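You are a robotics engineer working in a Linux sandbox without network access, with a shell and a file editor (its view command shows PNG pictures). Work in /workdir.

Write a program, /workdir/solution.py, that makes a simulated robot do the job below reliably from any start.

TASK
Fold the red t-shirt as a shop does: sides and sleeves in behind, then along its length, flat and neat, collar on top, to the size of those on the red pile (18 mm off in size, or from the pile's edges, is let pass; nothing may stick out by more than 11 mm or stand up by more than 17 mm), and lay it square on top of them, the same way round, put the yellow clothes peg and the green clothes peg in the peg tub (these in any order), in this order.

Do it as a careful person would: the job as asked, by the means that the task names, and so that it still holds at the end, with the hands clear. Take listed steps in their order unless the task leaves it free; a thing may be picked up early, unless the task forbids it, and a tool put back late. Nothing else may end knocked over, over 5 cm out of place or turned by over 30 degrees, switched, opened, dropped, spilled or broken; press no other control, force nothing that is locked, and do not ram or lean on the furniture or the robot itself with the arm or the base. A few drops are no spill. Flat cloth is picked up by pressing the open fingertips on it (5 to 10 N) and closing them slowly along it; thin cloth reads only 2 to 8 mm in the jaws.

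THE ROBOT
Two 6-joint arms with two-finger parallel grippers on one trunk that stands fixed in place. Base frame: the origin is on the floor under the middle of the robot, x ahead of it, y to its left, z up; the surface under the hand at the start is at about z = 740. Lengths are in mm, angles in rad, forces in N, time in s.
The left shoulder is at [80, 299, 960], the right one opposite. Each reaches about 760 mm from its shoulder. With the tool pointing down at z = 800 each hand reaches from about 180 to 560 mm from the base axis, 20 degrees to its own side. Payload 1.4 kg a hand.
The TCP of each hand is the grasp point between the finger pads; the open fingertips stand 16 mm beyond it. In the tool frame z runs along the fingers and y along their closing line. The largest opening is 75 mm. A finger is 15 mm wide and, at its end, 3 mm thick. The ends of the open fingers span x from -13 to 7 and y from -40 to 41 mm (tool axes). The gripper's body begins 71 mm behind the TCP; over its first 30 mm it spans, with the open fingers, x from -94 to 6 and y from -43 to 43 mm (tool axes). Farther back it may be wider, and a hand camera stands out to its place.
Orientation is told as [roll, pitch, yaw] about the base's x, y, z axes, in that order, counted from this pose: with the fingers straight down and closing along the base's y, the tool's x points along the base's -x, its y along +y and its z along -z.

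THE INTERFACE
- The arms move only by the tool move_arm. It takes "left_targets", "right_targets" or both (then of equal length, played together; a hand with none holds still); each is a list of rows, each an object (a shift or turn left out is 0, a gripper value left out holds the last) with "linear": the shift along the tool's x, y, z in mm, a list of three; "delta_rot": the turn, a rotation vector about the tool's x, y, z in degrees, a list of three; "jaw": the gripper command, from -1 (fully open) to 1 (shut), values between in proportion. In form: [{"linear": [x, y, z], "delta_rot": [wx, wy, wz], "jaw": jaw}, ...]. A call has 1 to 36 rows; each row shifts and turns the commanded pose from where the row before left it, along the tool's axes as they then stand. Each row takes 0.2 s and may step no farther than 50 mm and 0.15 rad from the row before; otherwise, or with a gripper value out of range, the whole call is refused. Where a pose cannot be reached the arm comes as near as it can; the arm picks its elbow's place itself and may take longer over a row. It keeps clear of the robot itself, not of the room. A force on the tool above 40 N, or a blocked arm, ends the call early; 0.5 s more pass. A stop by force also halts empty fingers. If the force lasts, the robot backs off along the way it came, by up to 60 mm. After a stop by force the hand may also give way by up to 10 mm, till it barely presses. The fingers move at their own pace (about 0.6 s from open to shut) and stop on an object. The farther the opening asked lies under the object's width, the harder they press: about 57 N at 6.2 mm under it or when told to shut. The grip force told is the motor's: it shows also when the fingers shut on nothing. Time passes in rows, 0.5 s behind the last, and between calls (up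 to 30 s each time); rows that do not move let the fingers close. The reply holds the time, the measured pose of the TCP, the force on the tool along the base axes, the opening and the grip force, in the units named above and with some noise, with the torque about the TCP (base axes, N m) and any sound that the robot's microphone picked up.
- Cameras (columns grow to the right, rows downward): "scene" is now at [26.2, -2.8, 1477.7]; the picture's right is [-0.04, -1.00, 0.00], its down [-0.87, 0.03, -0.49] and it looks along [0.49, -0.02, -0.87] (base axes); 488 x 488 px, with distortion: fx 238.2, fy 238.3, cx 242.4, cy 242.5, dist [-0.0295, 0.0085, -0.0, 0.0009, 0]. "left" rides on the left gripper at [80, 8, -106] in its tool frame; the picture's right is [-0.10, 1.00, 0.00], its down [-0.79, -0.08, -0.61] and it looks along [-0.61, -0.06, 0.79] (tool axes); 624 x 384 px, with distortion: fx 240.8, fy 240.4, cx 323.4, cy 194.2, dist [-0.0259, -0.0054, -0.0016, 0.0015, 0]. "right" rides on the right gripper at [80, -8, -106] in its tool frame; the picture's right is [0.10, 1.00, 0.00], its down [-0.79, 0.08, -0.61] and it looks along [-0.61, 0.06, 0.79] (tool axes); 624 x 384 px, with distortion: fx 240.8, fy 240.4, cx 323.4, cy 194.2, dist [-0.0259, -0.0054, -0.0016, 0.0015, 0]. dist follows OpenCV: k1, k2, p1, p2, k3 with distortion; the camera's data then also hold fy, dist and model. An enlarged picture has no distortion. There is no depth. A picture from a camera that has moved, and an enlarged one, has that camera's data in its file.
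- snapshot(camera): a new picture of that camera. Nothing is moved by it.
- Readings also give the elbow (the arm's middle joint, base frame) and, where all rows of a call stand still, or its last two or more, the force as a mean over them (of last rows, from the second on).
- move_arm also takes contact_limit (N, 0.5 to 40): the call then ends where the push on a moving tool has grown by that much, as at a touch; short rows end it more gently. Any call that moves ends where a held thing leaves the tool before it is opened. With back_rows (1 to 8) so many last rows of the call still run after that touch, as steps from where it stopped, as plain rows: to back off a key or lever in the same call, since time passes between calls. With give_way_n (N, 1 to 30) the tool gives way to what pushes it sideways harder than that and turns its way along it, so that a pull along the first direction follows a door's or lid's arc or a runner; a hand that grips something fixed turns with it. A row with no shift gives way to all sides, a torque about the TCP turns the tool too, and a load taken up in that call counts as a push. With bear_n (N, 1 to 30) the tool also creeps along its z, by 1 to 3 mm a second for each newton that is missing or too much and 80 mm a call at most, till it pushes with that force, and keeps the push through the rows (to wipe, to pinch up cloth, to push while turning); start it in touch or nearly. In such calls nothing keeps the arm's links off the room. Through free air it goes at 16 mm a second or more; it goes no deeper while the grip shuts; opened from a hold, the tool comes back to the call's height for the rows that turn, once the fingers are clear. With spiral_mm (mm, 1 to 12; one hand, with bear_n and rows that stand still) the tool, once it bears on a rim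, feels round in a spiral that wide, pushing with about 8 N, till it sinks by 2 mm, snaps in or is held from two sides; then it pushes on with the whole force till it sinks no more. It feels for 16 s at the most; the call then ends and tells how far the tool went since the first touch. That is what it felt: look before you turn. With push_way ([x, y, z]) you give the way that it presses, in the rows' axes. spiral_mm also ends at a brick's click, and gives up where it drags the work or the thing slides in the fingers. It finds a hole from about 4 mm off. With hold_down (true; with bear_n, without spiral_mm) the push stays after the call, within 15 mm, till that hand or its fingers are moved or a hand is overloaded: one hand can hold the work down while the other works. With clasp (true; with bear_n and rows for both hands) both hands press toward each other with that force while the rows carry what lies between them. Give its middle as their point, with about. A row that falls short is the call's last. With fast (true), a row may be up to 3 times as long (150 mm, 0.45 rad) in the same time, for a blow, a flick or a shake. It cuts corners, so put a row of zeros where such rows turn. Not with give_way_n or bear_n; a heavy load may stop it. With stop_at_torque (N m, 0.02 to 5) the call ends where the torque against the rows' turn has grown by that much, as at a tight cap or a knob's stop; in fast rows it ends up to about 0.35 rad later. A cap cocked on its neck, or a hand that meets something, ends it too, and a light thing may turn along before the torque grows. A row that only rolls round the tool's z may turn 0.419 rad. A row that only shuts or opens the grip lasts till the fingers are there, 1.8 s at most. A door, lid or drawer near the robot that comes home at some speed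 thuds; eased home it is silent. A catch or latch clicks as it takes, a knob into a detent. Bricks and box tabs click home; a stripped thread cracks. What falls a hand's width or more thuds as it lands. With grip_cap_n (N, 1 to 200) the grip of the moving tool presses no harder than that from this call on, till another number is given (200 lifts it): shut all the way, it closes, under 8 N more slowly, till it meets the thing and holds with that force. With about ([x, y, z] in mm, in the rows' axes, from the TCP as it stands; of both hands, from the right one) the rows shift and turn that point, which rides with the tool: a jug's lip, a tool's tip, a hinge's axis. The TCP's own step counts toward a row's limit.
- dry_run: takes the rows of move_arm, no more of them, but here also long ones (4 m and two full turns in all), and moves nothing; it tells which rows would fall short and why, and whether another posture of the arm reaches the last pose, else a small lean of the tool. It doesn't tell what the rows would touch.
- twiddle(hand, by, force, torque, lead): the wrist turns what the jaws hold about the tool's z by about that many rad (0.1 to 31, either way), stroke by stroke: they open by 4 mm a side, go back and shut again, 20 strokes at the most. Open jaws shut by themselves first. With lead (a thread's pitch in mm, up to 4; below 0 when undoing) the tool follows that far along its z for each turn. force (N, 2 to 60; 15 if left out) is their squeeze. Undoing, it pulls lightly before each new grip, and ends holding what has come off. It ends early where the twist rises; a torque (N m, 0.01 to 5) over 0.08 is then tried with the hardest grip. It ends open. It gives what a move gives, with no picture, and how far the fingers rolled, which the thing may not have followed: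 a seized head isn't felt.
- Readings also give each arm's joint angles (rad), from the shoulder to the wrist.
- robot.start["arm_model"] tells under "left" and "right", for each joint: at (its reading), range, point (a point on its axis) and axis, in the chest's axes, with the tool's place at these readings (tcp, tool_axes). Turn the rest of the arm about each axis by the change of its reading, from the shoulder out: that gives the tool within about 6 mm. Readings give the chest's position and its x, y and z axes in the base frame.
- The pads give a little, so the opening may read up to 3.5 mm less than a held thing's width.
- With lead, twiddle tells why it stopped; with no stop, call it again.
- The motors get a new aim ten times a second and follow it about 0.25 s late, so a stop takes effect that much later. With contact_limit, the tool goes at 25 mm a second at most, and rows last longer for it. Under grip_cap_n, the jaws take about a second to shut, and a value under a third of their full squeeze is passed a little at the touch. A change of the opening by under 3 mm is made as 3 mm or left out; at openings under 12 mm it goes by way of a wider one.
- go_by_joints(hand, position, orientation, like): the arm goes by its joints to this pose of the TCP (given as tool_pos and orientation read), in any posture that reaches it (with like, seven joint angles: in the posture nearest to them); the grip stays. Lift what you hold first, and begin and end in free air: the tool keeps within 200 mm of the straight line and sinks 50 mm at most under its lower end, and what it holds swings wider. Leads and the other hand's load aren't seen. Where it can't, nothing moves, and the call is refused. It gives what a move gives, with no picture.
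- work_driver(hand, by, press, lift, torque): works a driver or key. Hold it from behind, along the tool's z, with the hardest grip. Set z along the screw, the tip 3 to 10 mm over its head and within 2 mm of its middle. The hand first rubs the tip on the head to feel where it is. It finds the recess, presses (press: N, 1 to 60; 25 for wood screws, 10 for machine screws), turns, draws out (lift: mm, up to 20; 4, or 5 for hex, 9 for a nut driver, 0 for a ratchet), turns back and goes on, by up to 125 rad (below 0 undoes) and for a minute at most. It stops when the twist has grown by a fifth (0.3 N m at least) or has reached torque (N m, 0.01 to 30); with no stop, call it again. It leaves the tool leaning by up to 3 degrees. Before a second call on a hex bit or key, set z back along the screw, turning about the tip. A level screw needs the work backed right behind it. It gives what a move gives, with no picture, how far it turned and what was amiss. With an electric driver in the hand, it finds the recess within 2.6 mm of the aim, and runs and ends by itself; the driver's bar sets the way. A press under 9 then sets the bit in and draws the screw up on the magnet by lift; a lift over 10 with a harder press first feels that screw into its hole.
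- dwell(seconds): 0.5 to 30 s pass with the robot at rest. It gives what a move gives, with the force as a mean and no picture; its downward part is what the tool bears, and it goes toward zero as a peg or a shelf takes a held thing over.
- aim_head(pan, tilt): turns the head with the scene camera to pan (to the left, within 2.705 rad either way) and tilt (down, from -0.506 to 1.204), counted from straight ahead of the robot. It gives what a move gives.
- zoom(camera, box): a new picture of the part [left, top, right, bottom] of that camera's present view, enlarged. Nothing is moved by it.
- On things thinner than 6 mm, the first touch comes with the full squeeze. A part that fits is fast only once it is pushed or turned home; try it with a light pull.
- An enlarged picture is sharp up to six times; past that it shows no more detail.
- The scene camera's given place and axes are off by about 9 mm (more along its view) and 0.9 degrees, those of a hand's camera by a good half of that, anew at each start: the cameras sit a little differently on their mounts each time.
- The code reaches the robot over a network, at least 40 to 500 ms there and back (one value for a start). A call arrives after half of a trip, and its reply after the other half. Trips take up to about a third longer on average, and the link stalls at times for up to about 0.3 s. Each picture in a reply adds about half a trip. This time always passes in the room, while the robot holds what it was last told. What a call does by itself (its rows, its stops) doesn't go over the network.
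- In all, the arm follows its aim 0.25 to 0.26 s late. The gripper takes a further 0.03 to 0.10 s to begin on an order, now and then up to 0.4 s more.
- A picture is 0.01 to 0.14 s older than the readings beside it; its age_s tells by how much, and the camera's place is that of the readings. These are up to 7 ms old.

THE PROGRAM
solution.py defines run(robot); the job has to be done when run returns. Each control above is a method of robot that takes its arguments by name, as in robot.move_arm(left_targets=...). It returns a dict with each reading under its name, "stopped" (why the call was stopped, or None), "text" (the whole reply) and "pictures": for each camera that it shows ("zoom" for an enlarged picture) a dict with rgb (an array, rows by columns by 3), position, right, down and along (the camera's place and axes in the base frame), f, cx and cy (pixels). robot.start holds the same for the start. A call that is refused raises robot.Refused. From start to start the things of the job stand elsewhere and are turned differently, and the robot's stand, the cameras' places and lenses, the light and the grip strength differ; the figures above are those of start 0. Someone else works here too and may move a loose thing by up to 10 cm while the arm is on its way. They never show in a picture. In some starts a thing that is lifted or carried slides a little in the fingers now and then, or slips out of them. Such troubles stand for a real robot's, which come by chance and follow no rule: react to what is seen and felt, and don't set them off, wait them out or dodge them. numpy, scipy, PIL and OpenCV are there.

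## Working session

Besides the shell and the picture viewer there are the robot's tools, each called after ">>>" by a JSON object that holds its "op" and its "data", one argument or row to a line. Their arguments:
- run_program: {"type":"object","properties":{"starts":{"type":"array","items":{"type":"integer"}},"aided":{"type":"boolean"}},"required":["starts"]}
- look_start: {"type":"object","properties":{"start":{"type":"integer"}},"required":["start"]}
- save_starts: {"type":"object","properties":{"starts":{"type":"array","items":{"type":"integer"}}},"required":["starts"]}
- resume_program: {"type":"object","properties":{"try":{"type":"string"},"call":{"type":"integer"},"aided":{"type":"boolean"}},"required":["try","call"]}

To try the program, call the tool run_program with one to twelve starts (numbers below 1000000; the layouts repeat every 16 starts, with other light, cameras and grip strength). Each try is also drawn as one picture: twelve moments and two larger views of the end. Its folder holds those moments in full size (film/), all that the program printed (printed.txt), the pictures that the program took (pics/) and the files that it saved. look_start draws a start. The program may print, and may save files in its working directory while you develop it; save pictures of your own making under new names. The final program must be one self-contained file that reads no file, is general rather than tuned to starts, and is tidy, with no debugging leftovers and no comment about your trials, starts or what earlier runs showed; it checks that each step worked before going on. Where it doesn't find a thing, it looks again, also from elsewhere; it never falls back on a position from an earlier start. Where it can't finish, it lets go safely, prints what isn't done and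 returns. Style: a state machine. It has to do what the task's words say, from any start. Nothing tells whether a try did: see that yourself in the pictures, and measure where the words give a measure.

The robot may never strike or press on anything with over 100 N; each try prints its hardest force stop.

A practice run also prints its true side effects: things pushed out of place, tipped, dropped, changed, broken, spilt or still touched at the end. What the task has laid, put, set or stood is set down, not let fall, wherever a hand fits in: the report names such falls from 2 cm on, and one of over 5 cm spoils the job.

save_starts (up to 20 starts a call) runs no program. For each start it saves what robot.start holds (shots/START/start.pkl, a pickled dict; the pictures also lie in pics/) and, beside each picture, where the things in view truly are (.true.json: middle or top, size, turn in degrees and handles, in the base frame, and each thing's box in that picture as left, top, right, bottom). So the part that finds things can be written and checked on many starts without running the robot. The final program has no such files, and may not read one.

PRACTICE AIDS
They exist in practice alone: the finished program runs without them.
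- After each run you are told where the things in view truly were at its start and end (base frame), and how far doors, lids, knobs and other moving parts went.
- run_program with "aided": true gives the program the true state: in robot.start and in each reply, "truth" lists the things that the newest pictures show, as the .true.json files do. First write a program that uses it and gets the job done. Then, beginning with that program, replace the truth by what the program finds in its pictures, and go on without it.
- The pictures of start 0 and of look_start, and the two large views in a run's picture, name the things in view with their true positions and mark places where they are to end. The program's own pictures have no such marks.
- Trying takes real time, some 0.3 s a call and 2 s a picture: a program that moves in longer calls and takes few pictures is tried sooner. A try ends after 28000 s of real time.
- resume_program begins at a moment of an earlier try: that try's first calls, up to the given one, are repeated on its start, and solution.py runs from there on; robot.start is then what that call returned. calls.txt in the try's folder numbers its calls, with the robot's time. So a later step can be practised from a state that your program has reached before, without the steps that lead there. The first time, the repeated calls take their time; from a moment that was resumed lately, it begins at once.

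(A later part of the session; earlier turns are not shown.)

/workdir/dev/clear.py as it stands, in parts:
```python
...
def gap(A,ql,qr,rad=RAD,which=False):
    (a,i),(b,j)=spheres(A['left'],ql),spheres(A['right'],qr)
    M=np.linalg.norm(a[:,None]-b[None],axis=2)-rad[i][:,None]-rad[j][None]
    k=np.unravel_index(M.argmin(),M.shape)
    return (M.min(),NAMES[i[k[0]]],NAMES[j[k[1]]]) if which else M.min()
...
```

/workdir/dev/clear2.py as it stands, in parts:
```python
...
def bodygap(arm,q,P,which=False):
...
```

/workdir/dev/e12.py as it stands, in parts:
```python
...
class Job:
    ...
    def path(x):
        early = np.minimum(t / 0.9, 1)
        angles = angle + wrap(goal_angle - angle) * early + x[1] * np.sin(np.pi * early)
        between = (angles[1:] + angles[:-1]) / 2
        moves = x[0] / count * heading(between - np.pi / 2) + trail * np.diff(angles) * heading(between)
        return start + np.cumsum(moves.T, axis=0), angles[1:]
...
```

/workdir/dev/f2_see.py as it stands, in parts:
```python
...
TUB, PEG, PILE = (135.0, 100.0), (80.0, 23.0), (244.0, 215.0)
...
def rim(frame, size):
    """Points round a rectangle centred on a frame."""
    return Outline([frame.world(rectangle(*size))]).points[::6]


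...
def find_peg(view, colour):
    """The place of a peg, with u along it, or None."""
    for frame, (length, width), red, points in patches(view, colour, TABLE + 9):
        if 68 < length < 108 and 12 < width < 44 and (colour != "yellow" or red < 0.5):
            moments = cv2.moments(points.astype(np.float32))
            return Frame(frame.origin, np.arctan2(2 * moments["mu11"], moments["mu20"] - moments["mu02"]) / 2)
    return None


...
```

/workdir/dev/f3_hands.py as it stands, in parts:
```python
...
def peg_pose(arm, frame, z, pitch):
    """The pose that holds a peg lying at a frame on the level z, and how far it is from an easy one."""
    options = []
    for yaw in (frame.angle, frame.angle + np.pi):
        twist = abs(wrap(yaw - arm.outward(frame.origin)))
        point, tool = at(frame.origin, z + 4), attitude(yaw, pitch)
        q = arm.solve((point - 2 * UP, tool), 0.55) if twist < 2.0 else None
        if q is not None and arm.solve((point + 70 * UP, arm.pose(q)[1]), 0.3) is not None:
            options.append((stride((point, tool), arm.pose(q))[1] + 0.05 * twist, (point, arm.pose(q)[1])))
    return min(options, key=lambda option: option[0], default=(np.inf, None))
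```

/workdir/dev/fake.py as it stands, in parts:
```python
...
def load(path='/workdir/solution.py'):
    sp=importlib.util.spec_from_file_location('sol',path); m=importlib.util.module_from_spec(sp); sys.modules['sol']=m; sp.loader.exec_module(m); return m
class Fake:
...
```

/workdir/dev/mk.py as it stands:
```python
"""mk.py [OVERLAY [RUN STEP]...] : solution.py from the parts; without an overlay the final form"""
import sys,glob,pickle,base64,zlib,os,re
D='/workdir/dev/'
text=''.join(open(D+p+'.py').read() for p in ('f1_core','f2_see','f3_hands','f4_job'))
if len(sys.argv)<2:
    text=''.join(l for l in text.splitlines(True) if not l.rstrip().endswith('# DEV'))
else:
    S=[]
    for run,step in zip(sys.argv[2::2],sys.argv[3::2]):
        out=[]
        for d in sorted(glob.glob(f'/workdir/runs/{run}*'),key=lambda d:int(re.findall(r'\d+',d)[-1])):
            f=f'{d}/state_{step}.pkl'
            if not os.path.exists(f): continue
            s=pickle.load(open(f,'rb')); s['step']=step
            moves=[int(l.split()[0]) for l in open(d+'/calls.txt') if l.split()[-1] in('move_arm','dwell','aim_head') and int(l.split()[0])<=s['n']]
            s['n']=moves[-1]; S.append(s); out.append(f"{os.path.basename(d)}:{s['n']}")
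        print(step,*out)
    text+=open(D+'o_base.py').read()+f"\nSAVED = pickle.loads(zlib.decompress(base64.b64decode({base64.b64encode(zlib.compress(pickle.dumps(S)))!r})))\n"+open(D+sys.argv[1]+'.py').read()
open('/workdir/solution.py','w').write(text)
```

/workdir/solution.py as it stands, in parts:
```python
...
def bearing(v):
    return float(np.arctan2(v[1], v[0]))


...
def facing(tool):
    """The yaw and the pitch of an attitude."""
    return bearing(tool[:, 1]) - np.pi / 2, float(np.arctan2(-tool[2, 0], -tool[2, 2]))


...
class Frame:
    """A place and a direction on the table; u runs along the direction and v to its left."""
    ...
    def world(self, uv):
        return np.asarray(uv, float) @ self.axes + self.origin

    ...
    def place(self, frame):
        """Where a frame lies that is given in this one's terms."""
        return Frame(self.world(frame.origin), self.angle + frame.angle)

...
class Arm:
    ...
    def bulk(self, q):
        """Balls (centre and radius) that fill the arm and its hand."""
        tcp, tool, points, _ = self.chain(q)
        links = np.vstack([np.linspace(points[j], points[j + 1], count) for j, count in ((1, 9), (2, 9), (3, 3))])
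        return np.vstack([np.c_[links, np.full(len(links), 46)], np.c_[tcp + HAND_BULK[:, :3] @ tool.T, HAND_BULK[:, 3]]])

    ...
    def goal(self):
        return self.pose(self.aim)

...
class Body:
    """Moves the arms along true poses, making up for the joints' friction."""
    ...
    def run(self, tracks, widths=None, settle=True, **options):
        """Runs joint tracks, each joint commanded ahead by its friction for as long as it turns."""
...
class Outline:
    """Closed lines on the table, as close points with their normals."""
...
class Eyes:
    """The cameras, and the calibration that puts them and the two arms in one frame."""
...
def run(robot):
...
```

View /tmp/a.png

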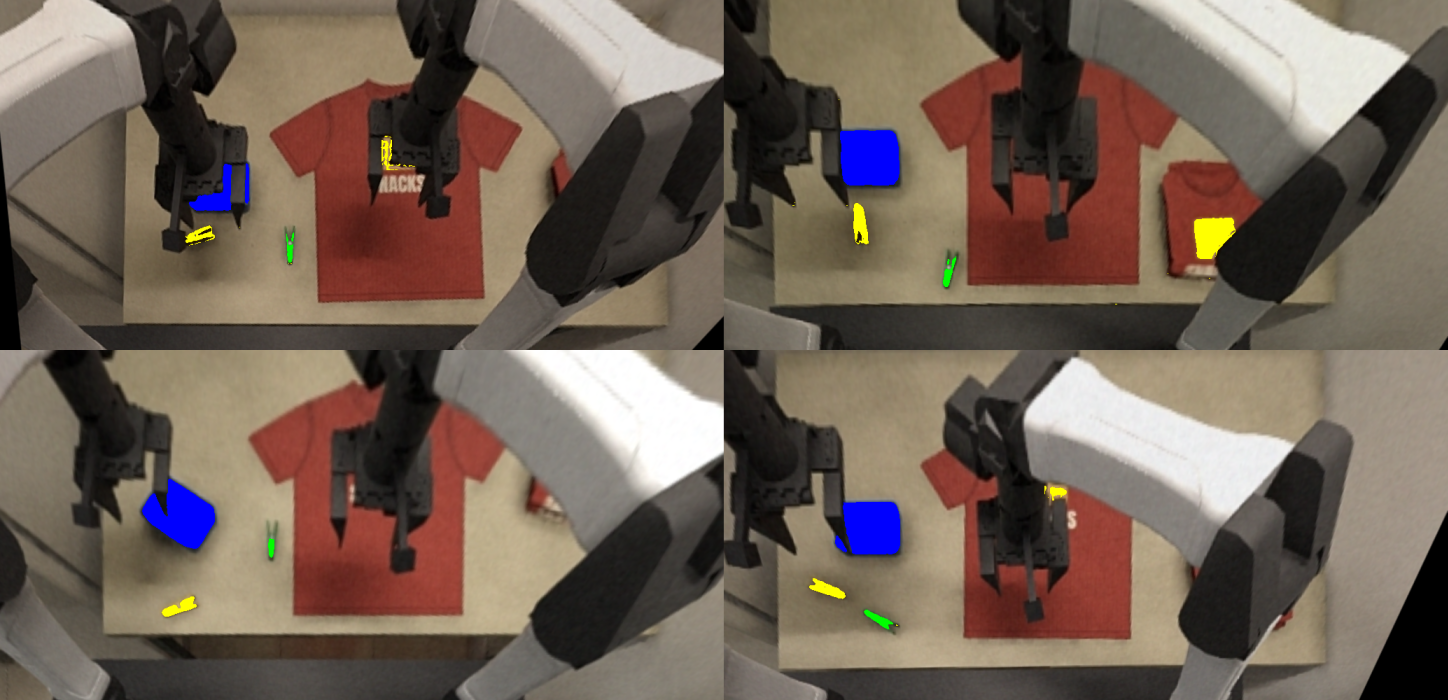

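```bash
cd /workdir; sed -i 's/(g > 1.2 \* r) \& (g > 1.1 \* b) \& (g > 30)/(g > 1.12 * r + 2) \& (g > 1.1 * b) \& (g > 30)/; s/colour != "yellow" or red < 0.5/colour != "yellow" or red < 0.3/' dev/f2_see.py
cat > dev/o_plain.py <<'E'
def setup(job): pass
E
cat > dev/t_fake.py <<'E'
import sys; sys.path.insert(0,'/workdir/dev')
from fake import *
from layouts import PILE
import clear, clear2
PILE.update({3:(403,-647,1),10:(340,-651,16)})
RAD=np.array([45,45,47,43,22,14,13,15.]); BP=np.array([55.6,17,17,1,1,13.6,184,876,70,62,0,470])
os.makedirs('/tmp/f',exist_ok=True); os.chdir('/tmp/f'); open('log.txt','w')
m=load(); del sys.modules['sol']
class F(Fake):
    def move_arm(s,**k):
        n=max(len(k.get(h+'_targets',[])) for h in s.A); G=[]
        for i in range(n):
            r=Fake.move_arm(s,**{a:v[i:i+1] for a,v in k.items() if a.endswith('targets')}); s.r['time_s']-=0.5
            q={h:np.array(r[h+'_joint angles'])[m.JOINTS] for h in s.A}
            G.append(min([clear.gap(s.A,q['left'],q['right'],RAD,True)]+[(lambda g:(g[0]+8,h+' '+g[1],g[2]))(clear2.bodygap(s.A[h],q[h],BP,True)) for h in s.A])+(i,))
            B=s.A['left'].bulk(q['left']); fr=(B[:,1]+B[:,3]-W['fridge'])[B[:,0]+B[:,3]>270].max(initial=-99)
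            if fr>-20: G.append((-fr,'fridge','',i))
        s.r['time_s']+=0.5
        for h in s.A:
            if s.r[h+'_width']<=3: s.r[h+'_width']=18 if W.get('peg') else 6.5
        g=min(G); fr=sys._getframe(1); names=[]
        while fr:
            if fr.f_code.co_filename.endswith('solution.py') and fr.f_code.co_name not in ('g','send','run','follow'): names.append(f'{fr.f_code.co_name}:{fr.f_lineno}')
            fr=fr.f_back
        if g[0]<LIM: print('   gap',round(g[0]),*g[1:],n,*names)
        return dict(s.r)
LIM=float(os.environ.get('LIM',9)); W={}
fr=lambda t:m.Frame(t['centre'],np.radians(t['yaw']))
slide0,grip0=m.slide,m.Body.grip
def slide(body,a,b,*k): slide0(body,a,b,*k); W['pile']=b
def grip(body,sides,opening,**k):
    if k.get('grip_cap_n')==m.PEG_GRIP:
        p=body.arms['left'].goal()[0]; W['peg']=min(m.PEGS,key=lambda c:np.linalg.norm(W[c].origin-p[:2]))
    elif W.get('peg'):
        p,R=body.arms['left'].goal(); W[W.pop('peg')]=m.Frame(p,m.facing(R)[0])
    return grip0(body,sides,opening,**k)
m.slide,m.Body.grip=slide,grip; m.save_view=lambda *a:0
for s in map(int,sys.argv[1:]):
    st=pickle.load(open(f'/workdir/shots/{s}/start.pkl','rb'))
    T={}
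    for f in glob.glob(f'/workdir/shots/{s}/pics/*.true.json'):
        for t in json.load(open(f))['things']: T[t['name']]=t
    p=PILE.get(s,(420,-660,0)); T['red t-shirt'].setdefault('top_z',0); T['folded red t-shirt']=dict(name='folded red t-shirt',centre=[p[0],p[1],771],yaw=p[2]-90)
    st['truth']=list(T.values())+[dict(name='folded red t-shirt',centre=[p[0],p[1],750],yaw=p[2]-90)]; t=T['red t-shirt']; hem=np.array(t['own_corners'])[:2,:2].mean(0)
    W.clear(); W.update(pile=m.Frame(p,np.radians(p[2])),fridge=T['peg tub']['centre'][1]+260,**{c:fr(T[c+' clothes peg']) for c in m.PEGS})
    m.find_flat_shirt=lambda v: m.Frame(hem,m.bearing(np.array(t['neck'][:2])-hem))
    m.Eyes.fit_arms=lambda self,shots,shirt:(shirt,0); m.Eyes.fit_scene=lambda *a:0; m.Eyes.fit_mount=lambda *a:0
    m.survey_poses=lambda *a:[]
    m.fit_pattern=lambda v,o,g,*a:(g,1)
    m.find_pile=lambda *a:W['pile']; m.find_tub=lambda v:fr(T['peg tub']); m.find_peg=lambda v,c:W[c]
    m.find_print=lambda *a:W['pile'].place(m.Frame((-35,0),0))
    def outline(view,z,pile=None):
        job=m.JOB[0]
        if z>760: return m.rim(W['pile'],m.PILE)
        P=m.Outline([m.SHIRT]).points; P[:,1]=np.clip(P[:,1],-101,101)
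        return job.lane.world(P+[0,3])
    m.cloth_outline=outline
    try: print(s); m.run(F(m,st))
    except Exception as e:
        import traceback; print(s,traceback.format_exc()[-500:])
E
python3 dev/mk.py o_plain; timeout 550 python3 dev/t_fake.py 0 1 2 3 4 5 6 7 8 9 10 11 12 13 14 15 2>&1 | cut -c1-170
```

```text
0
t 161.79999999999964 undone []
1
t 156.9999999999999 undone []
2
t 179.59999999999886 undone []
3
t 177.39999999999898 undone []
4
t 167.99999999999937 undone []
5
t 187.99999999999835 undone []
6
   gap 0 left cam plate 5 8 take_peg:1392 move_peg:1402 put_pegs:1449
   gap 4 left cam plate 0 1 grip:416 take_peg:1393 move_peg:1402 put_pegs:1449
t 166.19999999999942 undone []
7
t 175.99999999999903 undone []
8
t 153.49999999999997 undone []
9
t 160.2999999999996 undone []
10
   gap 6 left cam plate 5 8 take_peg:1392 move_peg:1402 put_pegs:1449
t 165.19999999999945 undone []
11
t 185.9999999999985 undone []
12
t 185.59999999999852 undone []
13
t 178.7999999999989 undone []
14
t 162.1999999999996 undone []
15
t 171.99999999999906 undone []
```

```bash
cd /workdir; sed -i 's/q = arm.solve((point - 2 \* UP, tool), 0.55)/q = arm.solve((point - [8, 0, 2], tool), 0.55)/' dev/f3_hands.py; python3 dev/mk.py o_dry; timeout 550 python3 dev/t_fake.py 4 6 10 2>&1 | cut -c1-170
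```

```text
4
t 124.60000000000092 undone ['shirt']
6
   gap 0 left cam plate 5 8 take_peg:1392 move_peg:1402 put_pegs:1449
   gap 4 left cam plate 0 1 grip:416 take_peg:1393 move_peg:1402 put_pegs:1449
t 45.50000000000008 undone ['shirt']
10
   gap 6 left cam plate 5 8 take_peg:1392 move_peg:1402 put_pegs:1449
t 122.6000000000009 undone ['shirt']
```

>>> {"op": "run_program", "data": {
  "starts": [17,20,22,23,26,19,21,28,16,24],
  "aided": true
}}

```text
start 17: the program ran to its end; ended at 176 s after 163 calls; force stops 0; side effects: none; picture: runs/029_start17/film.png
truly, at the start (base frame, mm): red t-shirt middle [448.0, -185.0, 742.0], its own corners (two of the hem, then the upper outer ends) [[186.0, -6.0, 742.0], [191.0, -371.0, 743.0], [578.0, -458.0, 742.0], [571.0, 91.0, 742.0]], the middle of its top edge [672.0, -182.0, 742.0], 100% lying open; yellow clothes peg middle [345.0, 145.0, 748.0], turned -109.0 degrees; tub top [435.0, 190.0, 744.0], turned -90.0 degrees; green clothes peg middle [238.0, 128.0, 748.0], turned 124.0 degrees; peg tub middle [435.0, 190.0, 760.0], turned -90.0 degrees
truly, at the end (base frame, mm): red t-shirt middle [448.0, -185.0, 742.0], its own corners (two of the hem, then the upper outer ends) [[186.0, -6.0, 742.0], [191.0, -371.0, 743.0], [578.0, -458.0, 742.0], [571.0, 91.0, 742.0]], the middle of its top edge [672.0, -182.0, 742.0], 100% lying open; yellow clothes peg middle [416.0, 194.0, 752.0], turned -91.0 degrees; tub top [435.0, 190.0, 744.0], turned -90.0 degrees; green clothes peg middle [450.0, 195.0, 752.0], turned 90.0 degrees; folded red t-shirt middle [358.0, -585.0, 771.0], turned -85.0 degrees; folded red t-shirt middle [360.0, -590.0, 750.0], turned -88.0 degrees; peg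 tub middle [435.0, 190.0, 760.0], turned -90.0 degrees
put_pegs: stopped in row 5 (left hand): the held thing left the tool; the commanded pose is now the measured one
t 176.2 undone ['shirt']

start 20: the program ran to its end; ended at 252 s after 224 calls; force stops 0; side effects: none; picture: runs/029_start20/film.png
truly, at the start (base frame, mm): red t-shirt middle [494.0, -295.0, 742.0], its own corners (two of the hem, then the upper outer ends) [[234.0, -113.0, 742.0], [234.0, -477.0, 743.0], [621.0, -569.0, 743.0], [621.0, -21.0, 743.0]], the middle of its top edge [718.0, -295.0, 742.0], 100% lying open; yellow clothes peg middle [322.0, 144.0, 748.0], turned -77.0 degrees; tub top [485.0, 90.0, 744.0], turned -90.0 degrees; green clothes peg middle [310.0, 54.0, 748.0], turned -146.0 degrees; peg tub middle [485.0, 90.0, 760.0], turned -90.0 degrees
truly, at the end (base frame, mm): red t-shirt middle [494.0, -295.0, 742.0], its own corners (two of the hem, then the upper outer ends) [[234.0, -113.0, 742.0], [234.0, -477.0, 743.0], [621.0, -569.0, 743.0], [621.0, -21.0, 743.0]], the middle of its top edge [718.0, -295.0, 742.0], 100% lying open; yellow clothes peg middle [465.0, 92.0, 752.0], turned -90.0 degrees; tub top [485.0, 90.0, 744.0], turned -90.0 degrees; green clothes peg middle [499.0, 97.0, 752.0], turned 93.0 degrees; folded red t-shirt middle [374.0, -738.0, 771.0], turned -92.0 degrees; peg tub middle [485.0, 90.0, 760.0], turned -90.0 degrees; folded red t-shirt middle [374.0, -766.0, 750.0], turned -95.0 degrees
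t 251.8 undone ['shirt']

start 22: the program ran to its end; ended at 158 s after 134 calls; force stops 0; side effects: none; picture: runs/029_start22/film.png
truly, at the start (base frame, mm): red t-shirt middle [444.0, -245.0, 742.0], its own corners (two of the hem, then the upper outer ends) [[184.0, -63.0, 742.0], [184.0, -427.0, 743.0], [571.0, -520.0, 743.0], [571.0, 29.0, 743.0]], the middle of its top edge [668.0, -245.0, 742.0], 100% lying open; yellow clothes peg middle [217.0, 217.0, 748.0], turned -1.0 degrees; tub top [435.0, 140.0, 744.0], turned -90.0 degrees; green clothes peg middle [281.0, 74.0, 748.0], turned 4.0 degrees; peg tub middle [435.0, 140.0, 760.0], turned -90.0 degrees
truly, at the end (base frame, mm): red t-shirt middle [444.0, -245.0, 742.0], its own corners (two of the hem, then the upper outer ends) [[184.0, -63.0, 742.0], [184.0, -427.0, 743.0], [571.0, -520.0, 743.0], [571.0, 29.0, 743.0]], the middle of its top edge [668.0, -245.0, 742.0], 100% lying open; yellow clothes peg middle [416.0, 153.0, 752.0], turned -89.0 degrees; tub top [435.0, 140.0, 744.0], turned -90.0 degrees; green clothes peg middle [447.0, 143.0, 752.0], turned -91.0 degrees; peg tub middle [435.0, 140.0, 760.0], turned -90.0 degrees; folded red t-shirt middle [436.0, -666.0, 771.0], turned -89.0 degrees; folded red t-shirt middle [434.0, -674.0, 750.0], turned -91.0 degrees
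t 157.9 undone ['shirt']

start 23: the program ran to its end; ended at 188 s after 140 calls; force stops 0; side effects: none; picture: runs/029_start23/film.png
truly, at the start (base frame, mm): red t-shirt middle [459.0, -194.0, 742.0], its own corners (two of the hem, then the upper outer ends) [[196.0, -17.0, 742.0], [203.0, -382.0, 743.0], [591.0, -466.0, 743.0], [580.0, 83.0, 742.0]], the middle of its top edge [683.0, -189.0, 742.0], 100% lying open; yellow clothes peg middle [282.0, 242.0, 748.0], turned 173.0 degrees; tub top [435.0, 190.0, 744.0], turned -90.0 degrees; green clothes peg middle [350.0, 44.0, 748.0], turned -141.0 degrees; peg tub middle [435.0, 190.0, 760.0], turned -90.0 degrees
truly, at the end (base frame, mm): red t-shirt middle [459.0, -194.0, 742.0], its own corners (two of the hem, then the upper outer ends) [[196.0, -17.0, 742.0], [203.0, -382.0, 743.0], [591.0, -466.0, 743.0], [580.0, 83.0, 742.0]], the middle of its top edge [683.0, -189.0, 742.0], 100% lying open; yellow clothes peg middle [414.0, 196.0, 752.0], turned 92.0 degrees; tub top [435.0, 190.0, 744.0], turned -90.0 degrees; green clothes peg middle [451.0, 195.0, 752.0], turned 92.0 degrees; folded red t-shirt middle [347.0, -588.0, 771.0], turned -102.0 degrees; folded red t-shirt middle [343.0, -601.0, 750.0], turned -105.0 degrees; peg tub middle [435.0, 190.0, 760.0], turned -90.0 degrees
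t 188.1 undone ['shirt']

start 26: the program ran to its end; ended at 312 s after 243 calls; force stops 0; side effects: ts pile was pushed out of place; picture: runs/029_start26/film.png
truly, at the start (base frame, mm): red t-shirt middle [444.0, -245.0, 742.0], its own corners (two of the hem, then the upper outer ends) [[184.0, -63.0, 742.0], [184.0, -427.0, 743.0], [571.0, -520.0, 743.0], [571.0, 29.0, 743.0]], the middle of its top edge [668.0, -245.0, 742.0], 100% lying open; yellow clothes peg middle [241.0, 176.0, 748.0], turned 33.0 degrees; tub top [435.0, 140.0, 744.0], turned -90.0 degrees; green clothes peg middle [301.0, 75.0, 748.0], turned -15.0 degrees; peg tub middle [435.0, 140.0, 760.0], turned -90.0 degrees
truly, at the end (base frame, mm): red t-shirt middle [444.0, -245.0, 742.0], its own corners (two of the hem, then the upper outer ends) [[184.0, -63.0, 742.0], [184.0, -427.0, 743.0], [571.0, -520.0, 743.0], [571.0, 29.0, 743.0]], the middle of its top edge [668.0, -245.0, 742.0], 100% lying open; yellow clothes peg middle [414.0, 146.0, 752.0], turned -89.0 degrees; tub top [435.0, 140.0, 744.0], turned -90.0 degrees; green clothes peg middle [443.0, 147.0, 752.0], turned -91.0 degrees; peg tub middle [435.0, 140.0, 760.0], turned -90.0 degrees; folded red t-shirt middle [361.0, -677.0, 771.0], turned -75.0 degrees; folded red t-shirt middle [367.0, -726.0, 750.0], turned -76.0 degrees
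put_pegs: the yellow peg is not in the fingers
t 311.6 undone ['shirt']

start 19: the program ran to its end; ended at 130 s after 134 calls; force stops 0; side effects: none; picture: runs/029_start19/film.png
truly, at the start (base frame, mm): red t-shirt middle [494.0, -245.0, 742.0], its own corners (two of the hem, then the upper outer ends) [[234.0, -63.0, 742.0], [234.0, -427.0, 743.0], [621.0, -520.0, 743.0], [621.0, 29.0, 743.0]], the middle of its top edge [718.0, -245.0, 742.0], 100% lying open; yellow clothes peg middle [335.0, 137.0, 748.0], turned -81.0 degrees; tub top [485.0, 140.0, 744.0], turned -90.0 degrees; green clothes peg middle [342.0, 43.0, 748.0], turned -178.0 degrees; peg tub middle [485.0, 140.0, 760.0], turned -90.0 degrees
truly, at the end (base frame, mm): red t-shirt middle [494.0, -245.0, 742.0], its own corners (two of the hem, then the upper outer ends) [[234.0, -63.0, 742.0], [234.0, -427.0, 743.0], [621.0, -520.0, 743.0], [621.0, 29.0, 743.0]], the middle of its top edge [718.0, -245.0, 742.0], 100% lying open; yellow clothes peg middle [468.0, 141.0, 752.0], turned -91.0 degrees; tub top [485.0, 140.0, 744.0], turned -90.0 degrees; green clothes peg middle [500.0, 146.0, 752.0], turned 93.0 degrees; folded red t-shirt middle [403.0, -647.0, 771.0], turned -89.0 degrees; folded red t-shirt middle [401.0, -655.0, 750.0], turned -91.0 degrees; peg tub middle [485.0, 140.0, 760.0], turned -90.0 degrees
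t 130.4 undone ['shirt']

start 21: the program ran to its end; ended at 226 s after 155 calls; force stops 0; side effects: none; picture: runs/029_start21/film.png
truly, at the start (base frame, mm): red t-shirt middle [524.0, -289.0, 742.0], its own corners (two of the hem, then the upper outer ends) [[270.0, -99.0, 742.0], [259.0, -464.0, 743.0], [642.0, -567.0, 743.0], [659.0, -19.0, 742.0]], the middle of its top edge [748.0, -296.0, 742.0], 100% lying open; yellow clothes peg middle [337.0, 168.0, 748.0], turned -113.0 degrees; tub top [535.0, 90.0, 744.0], turned -90.0 degrees; green clothes peg middle [391.0, 12.0, 748.0], turned 108.0 degrees; peg tub middle [535.0, 90.0, 760.0], turned -90.0 degrees
truly, at the end (base frame, mm): red t-shirt middle [524.0, -289.0, 742.0], its own corners (two of the hem, then the upper outer ends) [[270.0, -99.0, 742.0], [259.0, -464.0, 743.0], [642.0, -567.0, 743.0], [659.0, -19.0, 742.0]], the middle of its top edge [748.0, -296.0, 742.0], 100% lying open; yellow clothes peg middle [510.0, 90.0, 752.0], turned -90.0 degrees; tub top [530.0, 89.0, 744.0], turned -90.0 degrees; green clothes peg middle [544.0, 90.0, 752.0], turned -91.0 degrees; folded red t-shirt middle [457.0, -684.0, 771.0], turned -110.0 degrees; folded red t-shirt middle [452.0, -689.0, 750.0], turned -113.0 degrees; peg tub middle [530.0, 89.0, 760.0], turned -90.0 degrees
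put_pegs: the yellow peg is not in the fingers
t 225.9 undone ['shirt']

start 28: the program ran to its end; ended at 146 s after 137 calls; force stops 0; side effects: none; picture: runs/029_start28/film.png
truly, at the start (base frame, mm): red t-shirt middle [544.0, -195.0, 742.0], its own corners (two of the hem, then the upper outer ends) [[284.0, -13.0, 742.0], [284.0, -377.0, 743.0], [671.0, -470.0, 743.0], [671.0, 79.0, 743.0]], the middle of its top edge [768.0, -195.0, 742.0], 100% lying open; yellow clothes peg middle [299.0, 234.0, 748.0], turned 112.0 degrees; tub top [486.0, 226.0, 744.0], turned 57.0 degrees; green clothes peg middle [440.0, 34.0, 748.0], turned 178.0 degrees; peg tub middle [486.0, 226.0, 760.0], turned 57.0 degrees
truly, at the end (base frame, mm): red t-shirt middle [544.0, -195.0, 742.0], its own corners (two of the hem, then the upper outer ends) [[284.0, -13.0, 742.0], [284.0, -377.0, 743.0], [671.0, -470.0, 743.0], [671.0, 79.0, 743.0]], the middle of its top edge [768.0, -195.0, 742.0], 100% lying open; yellow clothes peg middle [469.0, 238.0, 752.0], turned -125.0 degrees; tub top [486.0, 226.0, 744.0], turned 57.0 degrees; green clothes peg middle [497.0, 214.0, 752.0], turned -124.0 degrees; peg tub middle [486.0, 226.0, 760.0], turned 57.0 degrees; folded red t-shirt middle [593.0, -609.0, 771.0], turned -102.0 degrees; folded red t-shirt middle [589.0, -622.0, 750.0], turned -104.0 degrees
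t 146.3 undone ['shirt']

start 16: the program ran to its end; ended at 233 s after 227 calls; force stops 0; side effects: none; picture: runs/029_start16/film.png
truly, at the start (base frame, mm): red t-shirt middle [457.0, -104.0, 742.0], its own corners (two of the hem, then the upper outer ends) [[197.0, 78.0, 742.0], [197.0, -286.0, 743.0], [584.0, -378.0, 742.0], [584.0, 170.0, 742.0]], the middle of its top edge [681.0, -104.0, 742.0], 100% lying open; yellow clothes peg middle [304.0, 363.0, 748.0], turned 162.0 degrees; tub top [435.0, 290.0, 744.0], turned -90.0 degrees; green clothes peg middle [339.0, 225.0, 748.0], turned -67.0 degrees; peg tub middle [435.0, 290.0, 760.0], turned -90.0 degrees
truly, at the end (base frame, mm): red t-shirt middle [457.0, -104.0, 742.0], its own corners (two of the hem, then the upper outer ends) [[197.0, 78.0, 742.0], [197.0, -286.0, 743.0], [584.0, -378.0, 742.0], [584.0, 170.0, 742.0]], the middle of its top edge [681.0, -104.0, 742.0], 100% lying open; yellow clothes peg middle [415.0, 297.0, 752.0], turned 89.0 degrees; tub top [435.0, 290.0, 744.0], turned -90.0 degrees; green clothes peg middle [451.0, 290.0, 752.0], turned -90.0 degrees; folded red t-shirt middle [385.0, -545.0, 771.0], turned -92.0 degrees; folded red t-shirt middle [383.0, -560.0, 750.0], turned -94.0 degrees; peg tub middle [435.0, 290.0, 760.0], turned -90.0 degrees
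t 233.4 undone ['shirt']

start 24: the program ran to its end; ended at 227 s after 164 calls; force stops 0; side effects: none; picture: runs/029_start24/film.png
truly, at the start (base frame, mm): red t-shirt middle [494.0, -95.0, 742.0], its own corners (two of the hem, then the upper outer ends) [[234.0, 87.0, 742.0], [234.0, -277.0, 743.0], [621.0, -370.0, 743.0], [621.0, 179.0, 743.0]], the middle of its top edge [718.0, -95.0, 742.0], 100% lying open; yellow clothes peg middle [362.0, 314.0, 748.0], turned 3.0 degrees; tub top [485.0, 290.0, 744.0], turned -90.0 degrees; green clothes peg middle [265.0, 125.0, 748.0], turned 168.0 degrees; peg tub middle [485.0, 290.0, 760.0], turned -90.0 degrees; folded red t-shirt middle [361.0, -420.0, 771.0], turned -88.0 degrees; folded red t-shirt middle [359.0, -427.0, 750.0], turned -91.0 degrees
truly, at the end (base frame, mm): red t-shirt middle [494.0, -95.0, 742.0], its own corners (two of the hem, then the upper outer ends) [[234.0, 87.0, 742.0], [234.0, -277.0, 743.0], [621.0, -370.0, 743.0], [621.0, 179.0, 743.0]], the middle of its top edge [718.0, -95.0, 742.0], 100% lying open; yellow clothes peg middle [462.0, 289.0, 752.0], turned -91.0 degrees; tub top [484.0, 290.0, 744.0], turned -90.0 degrees; green clothes peg middle [498.0, 288.0, 752.0], turned 90.0 degrees; folded red t-shirt middle [361.0, -420.0, 771.0], turned -88.0 degrees; folded red t-shirt middle [359.0, -427.0, 750.0], turned -91.0 degrees; peg tub middle [484.0, 290.0, 760.0], turned -90.0 degrees
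put_pegs: the yellow peg is not in the fingers
t 226.6 undone ['shirt']
```

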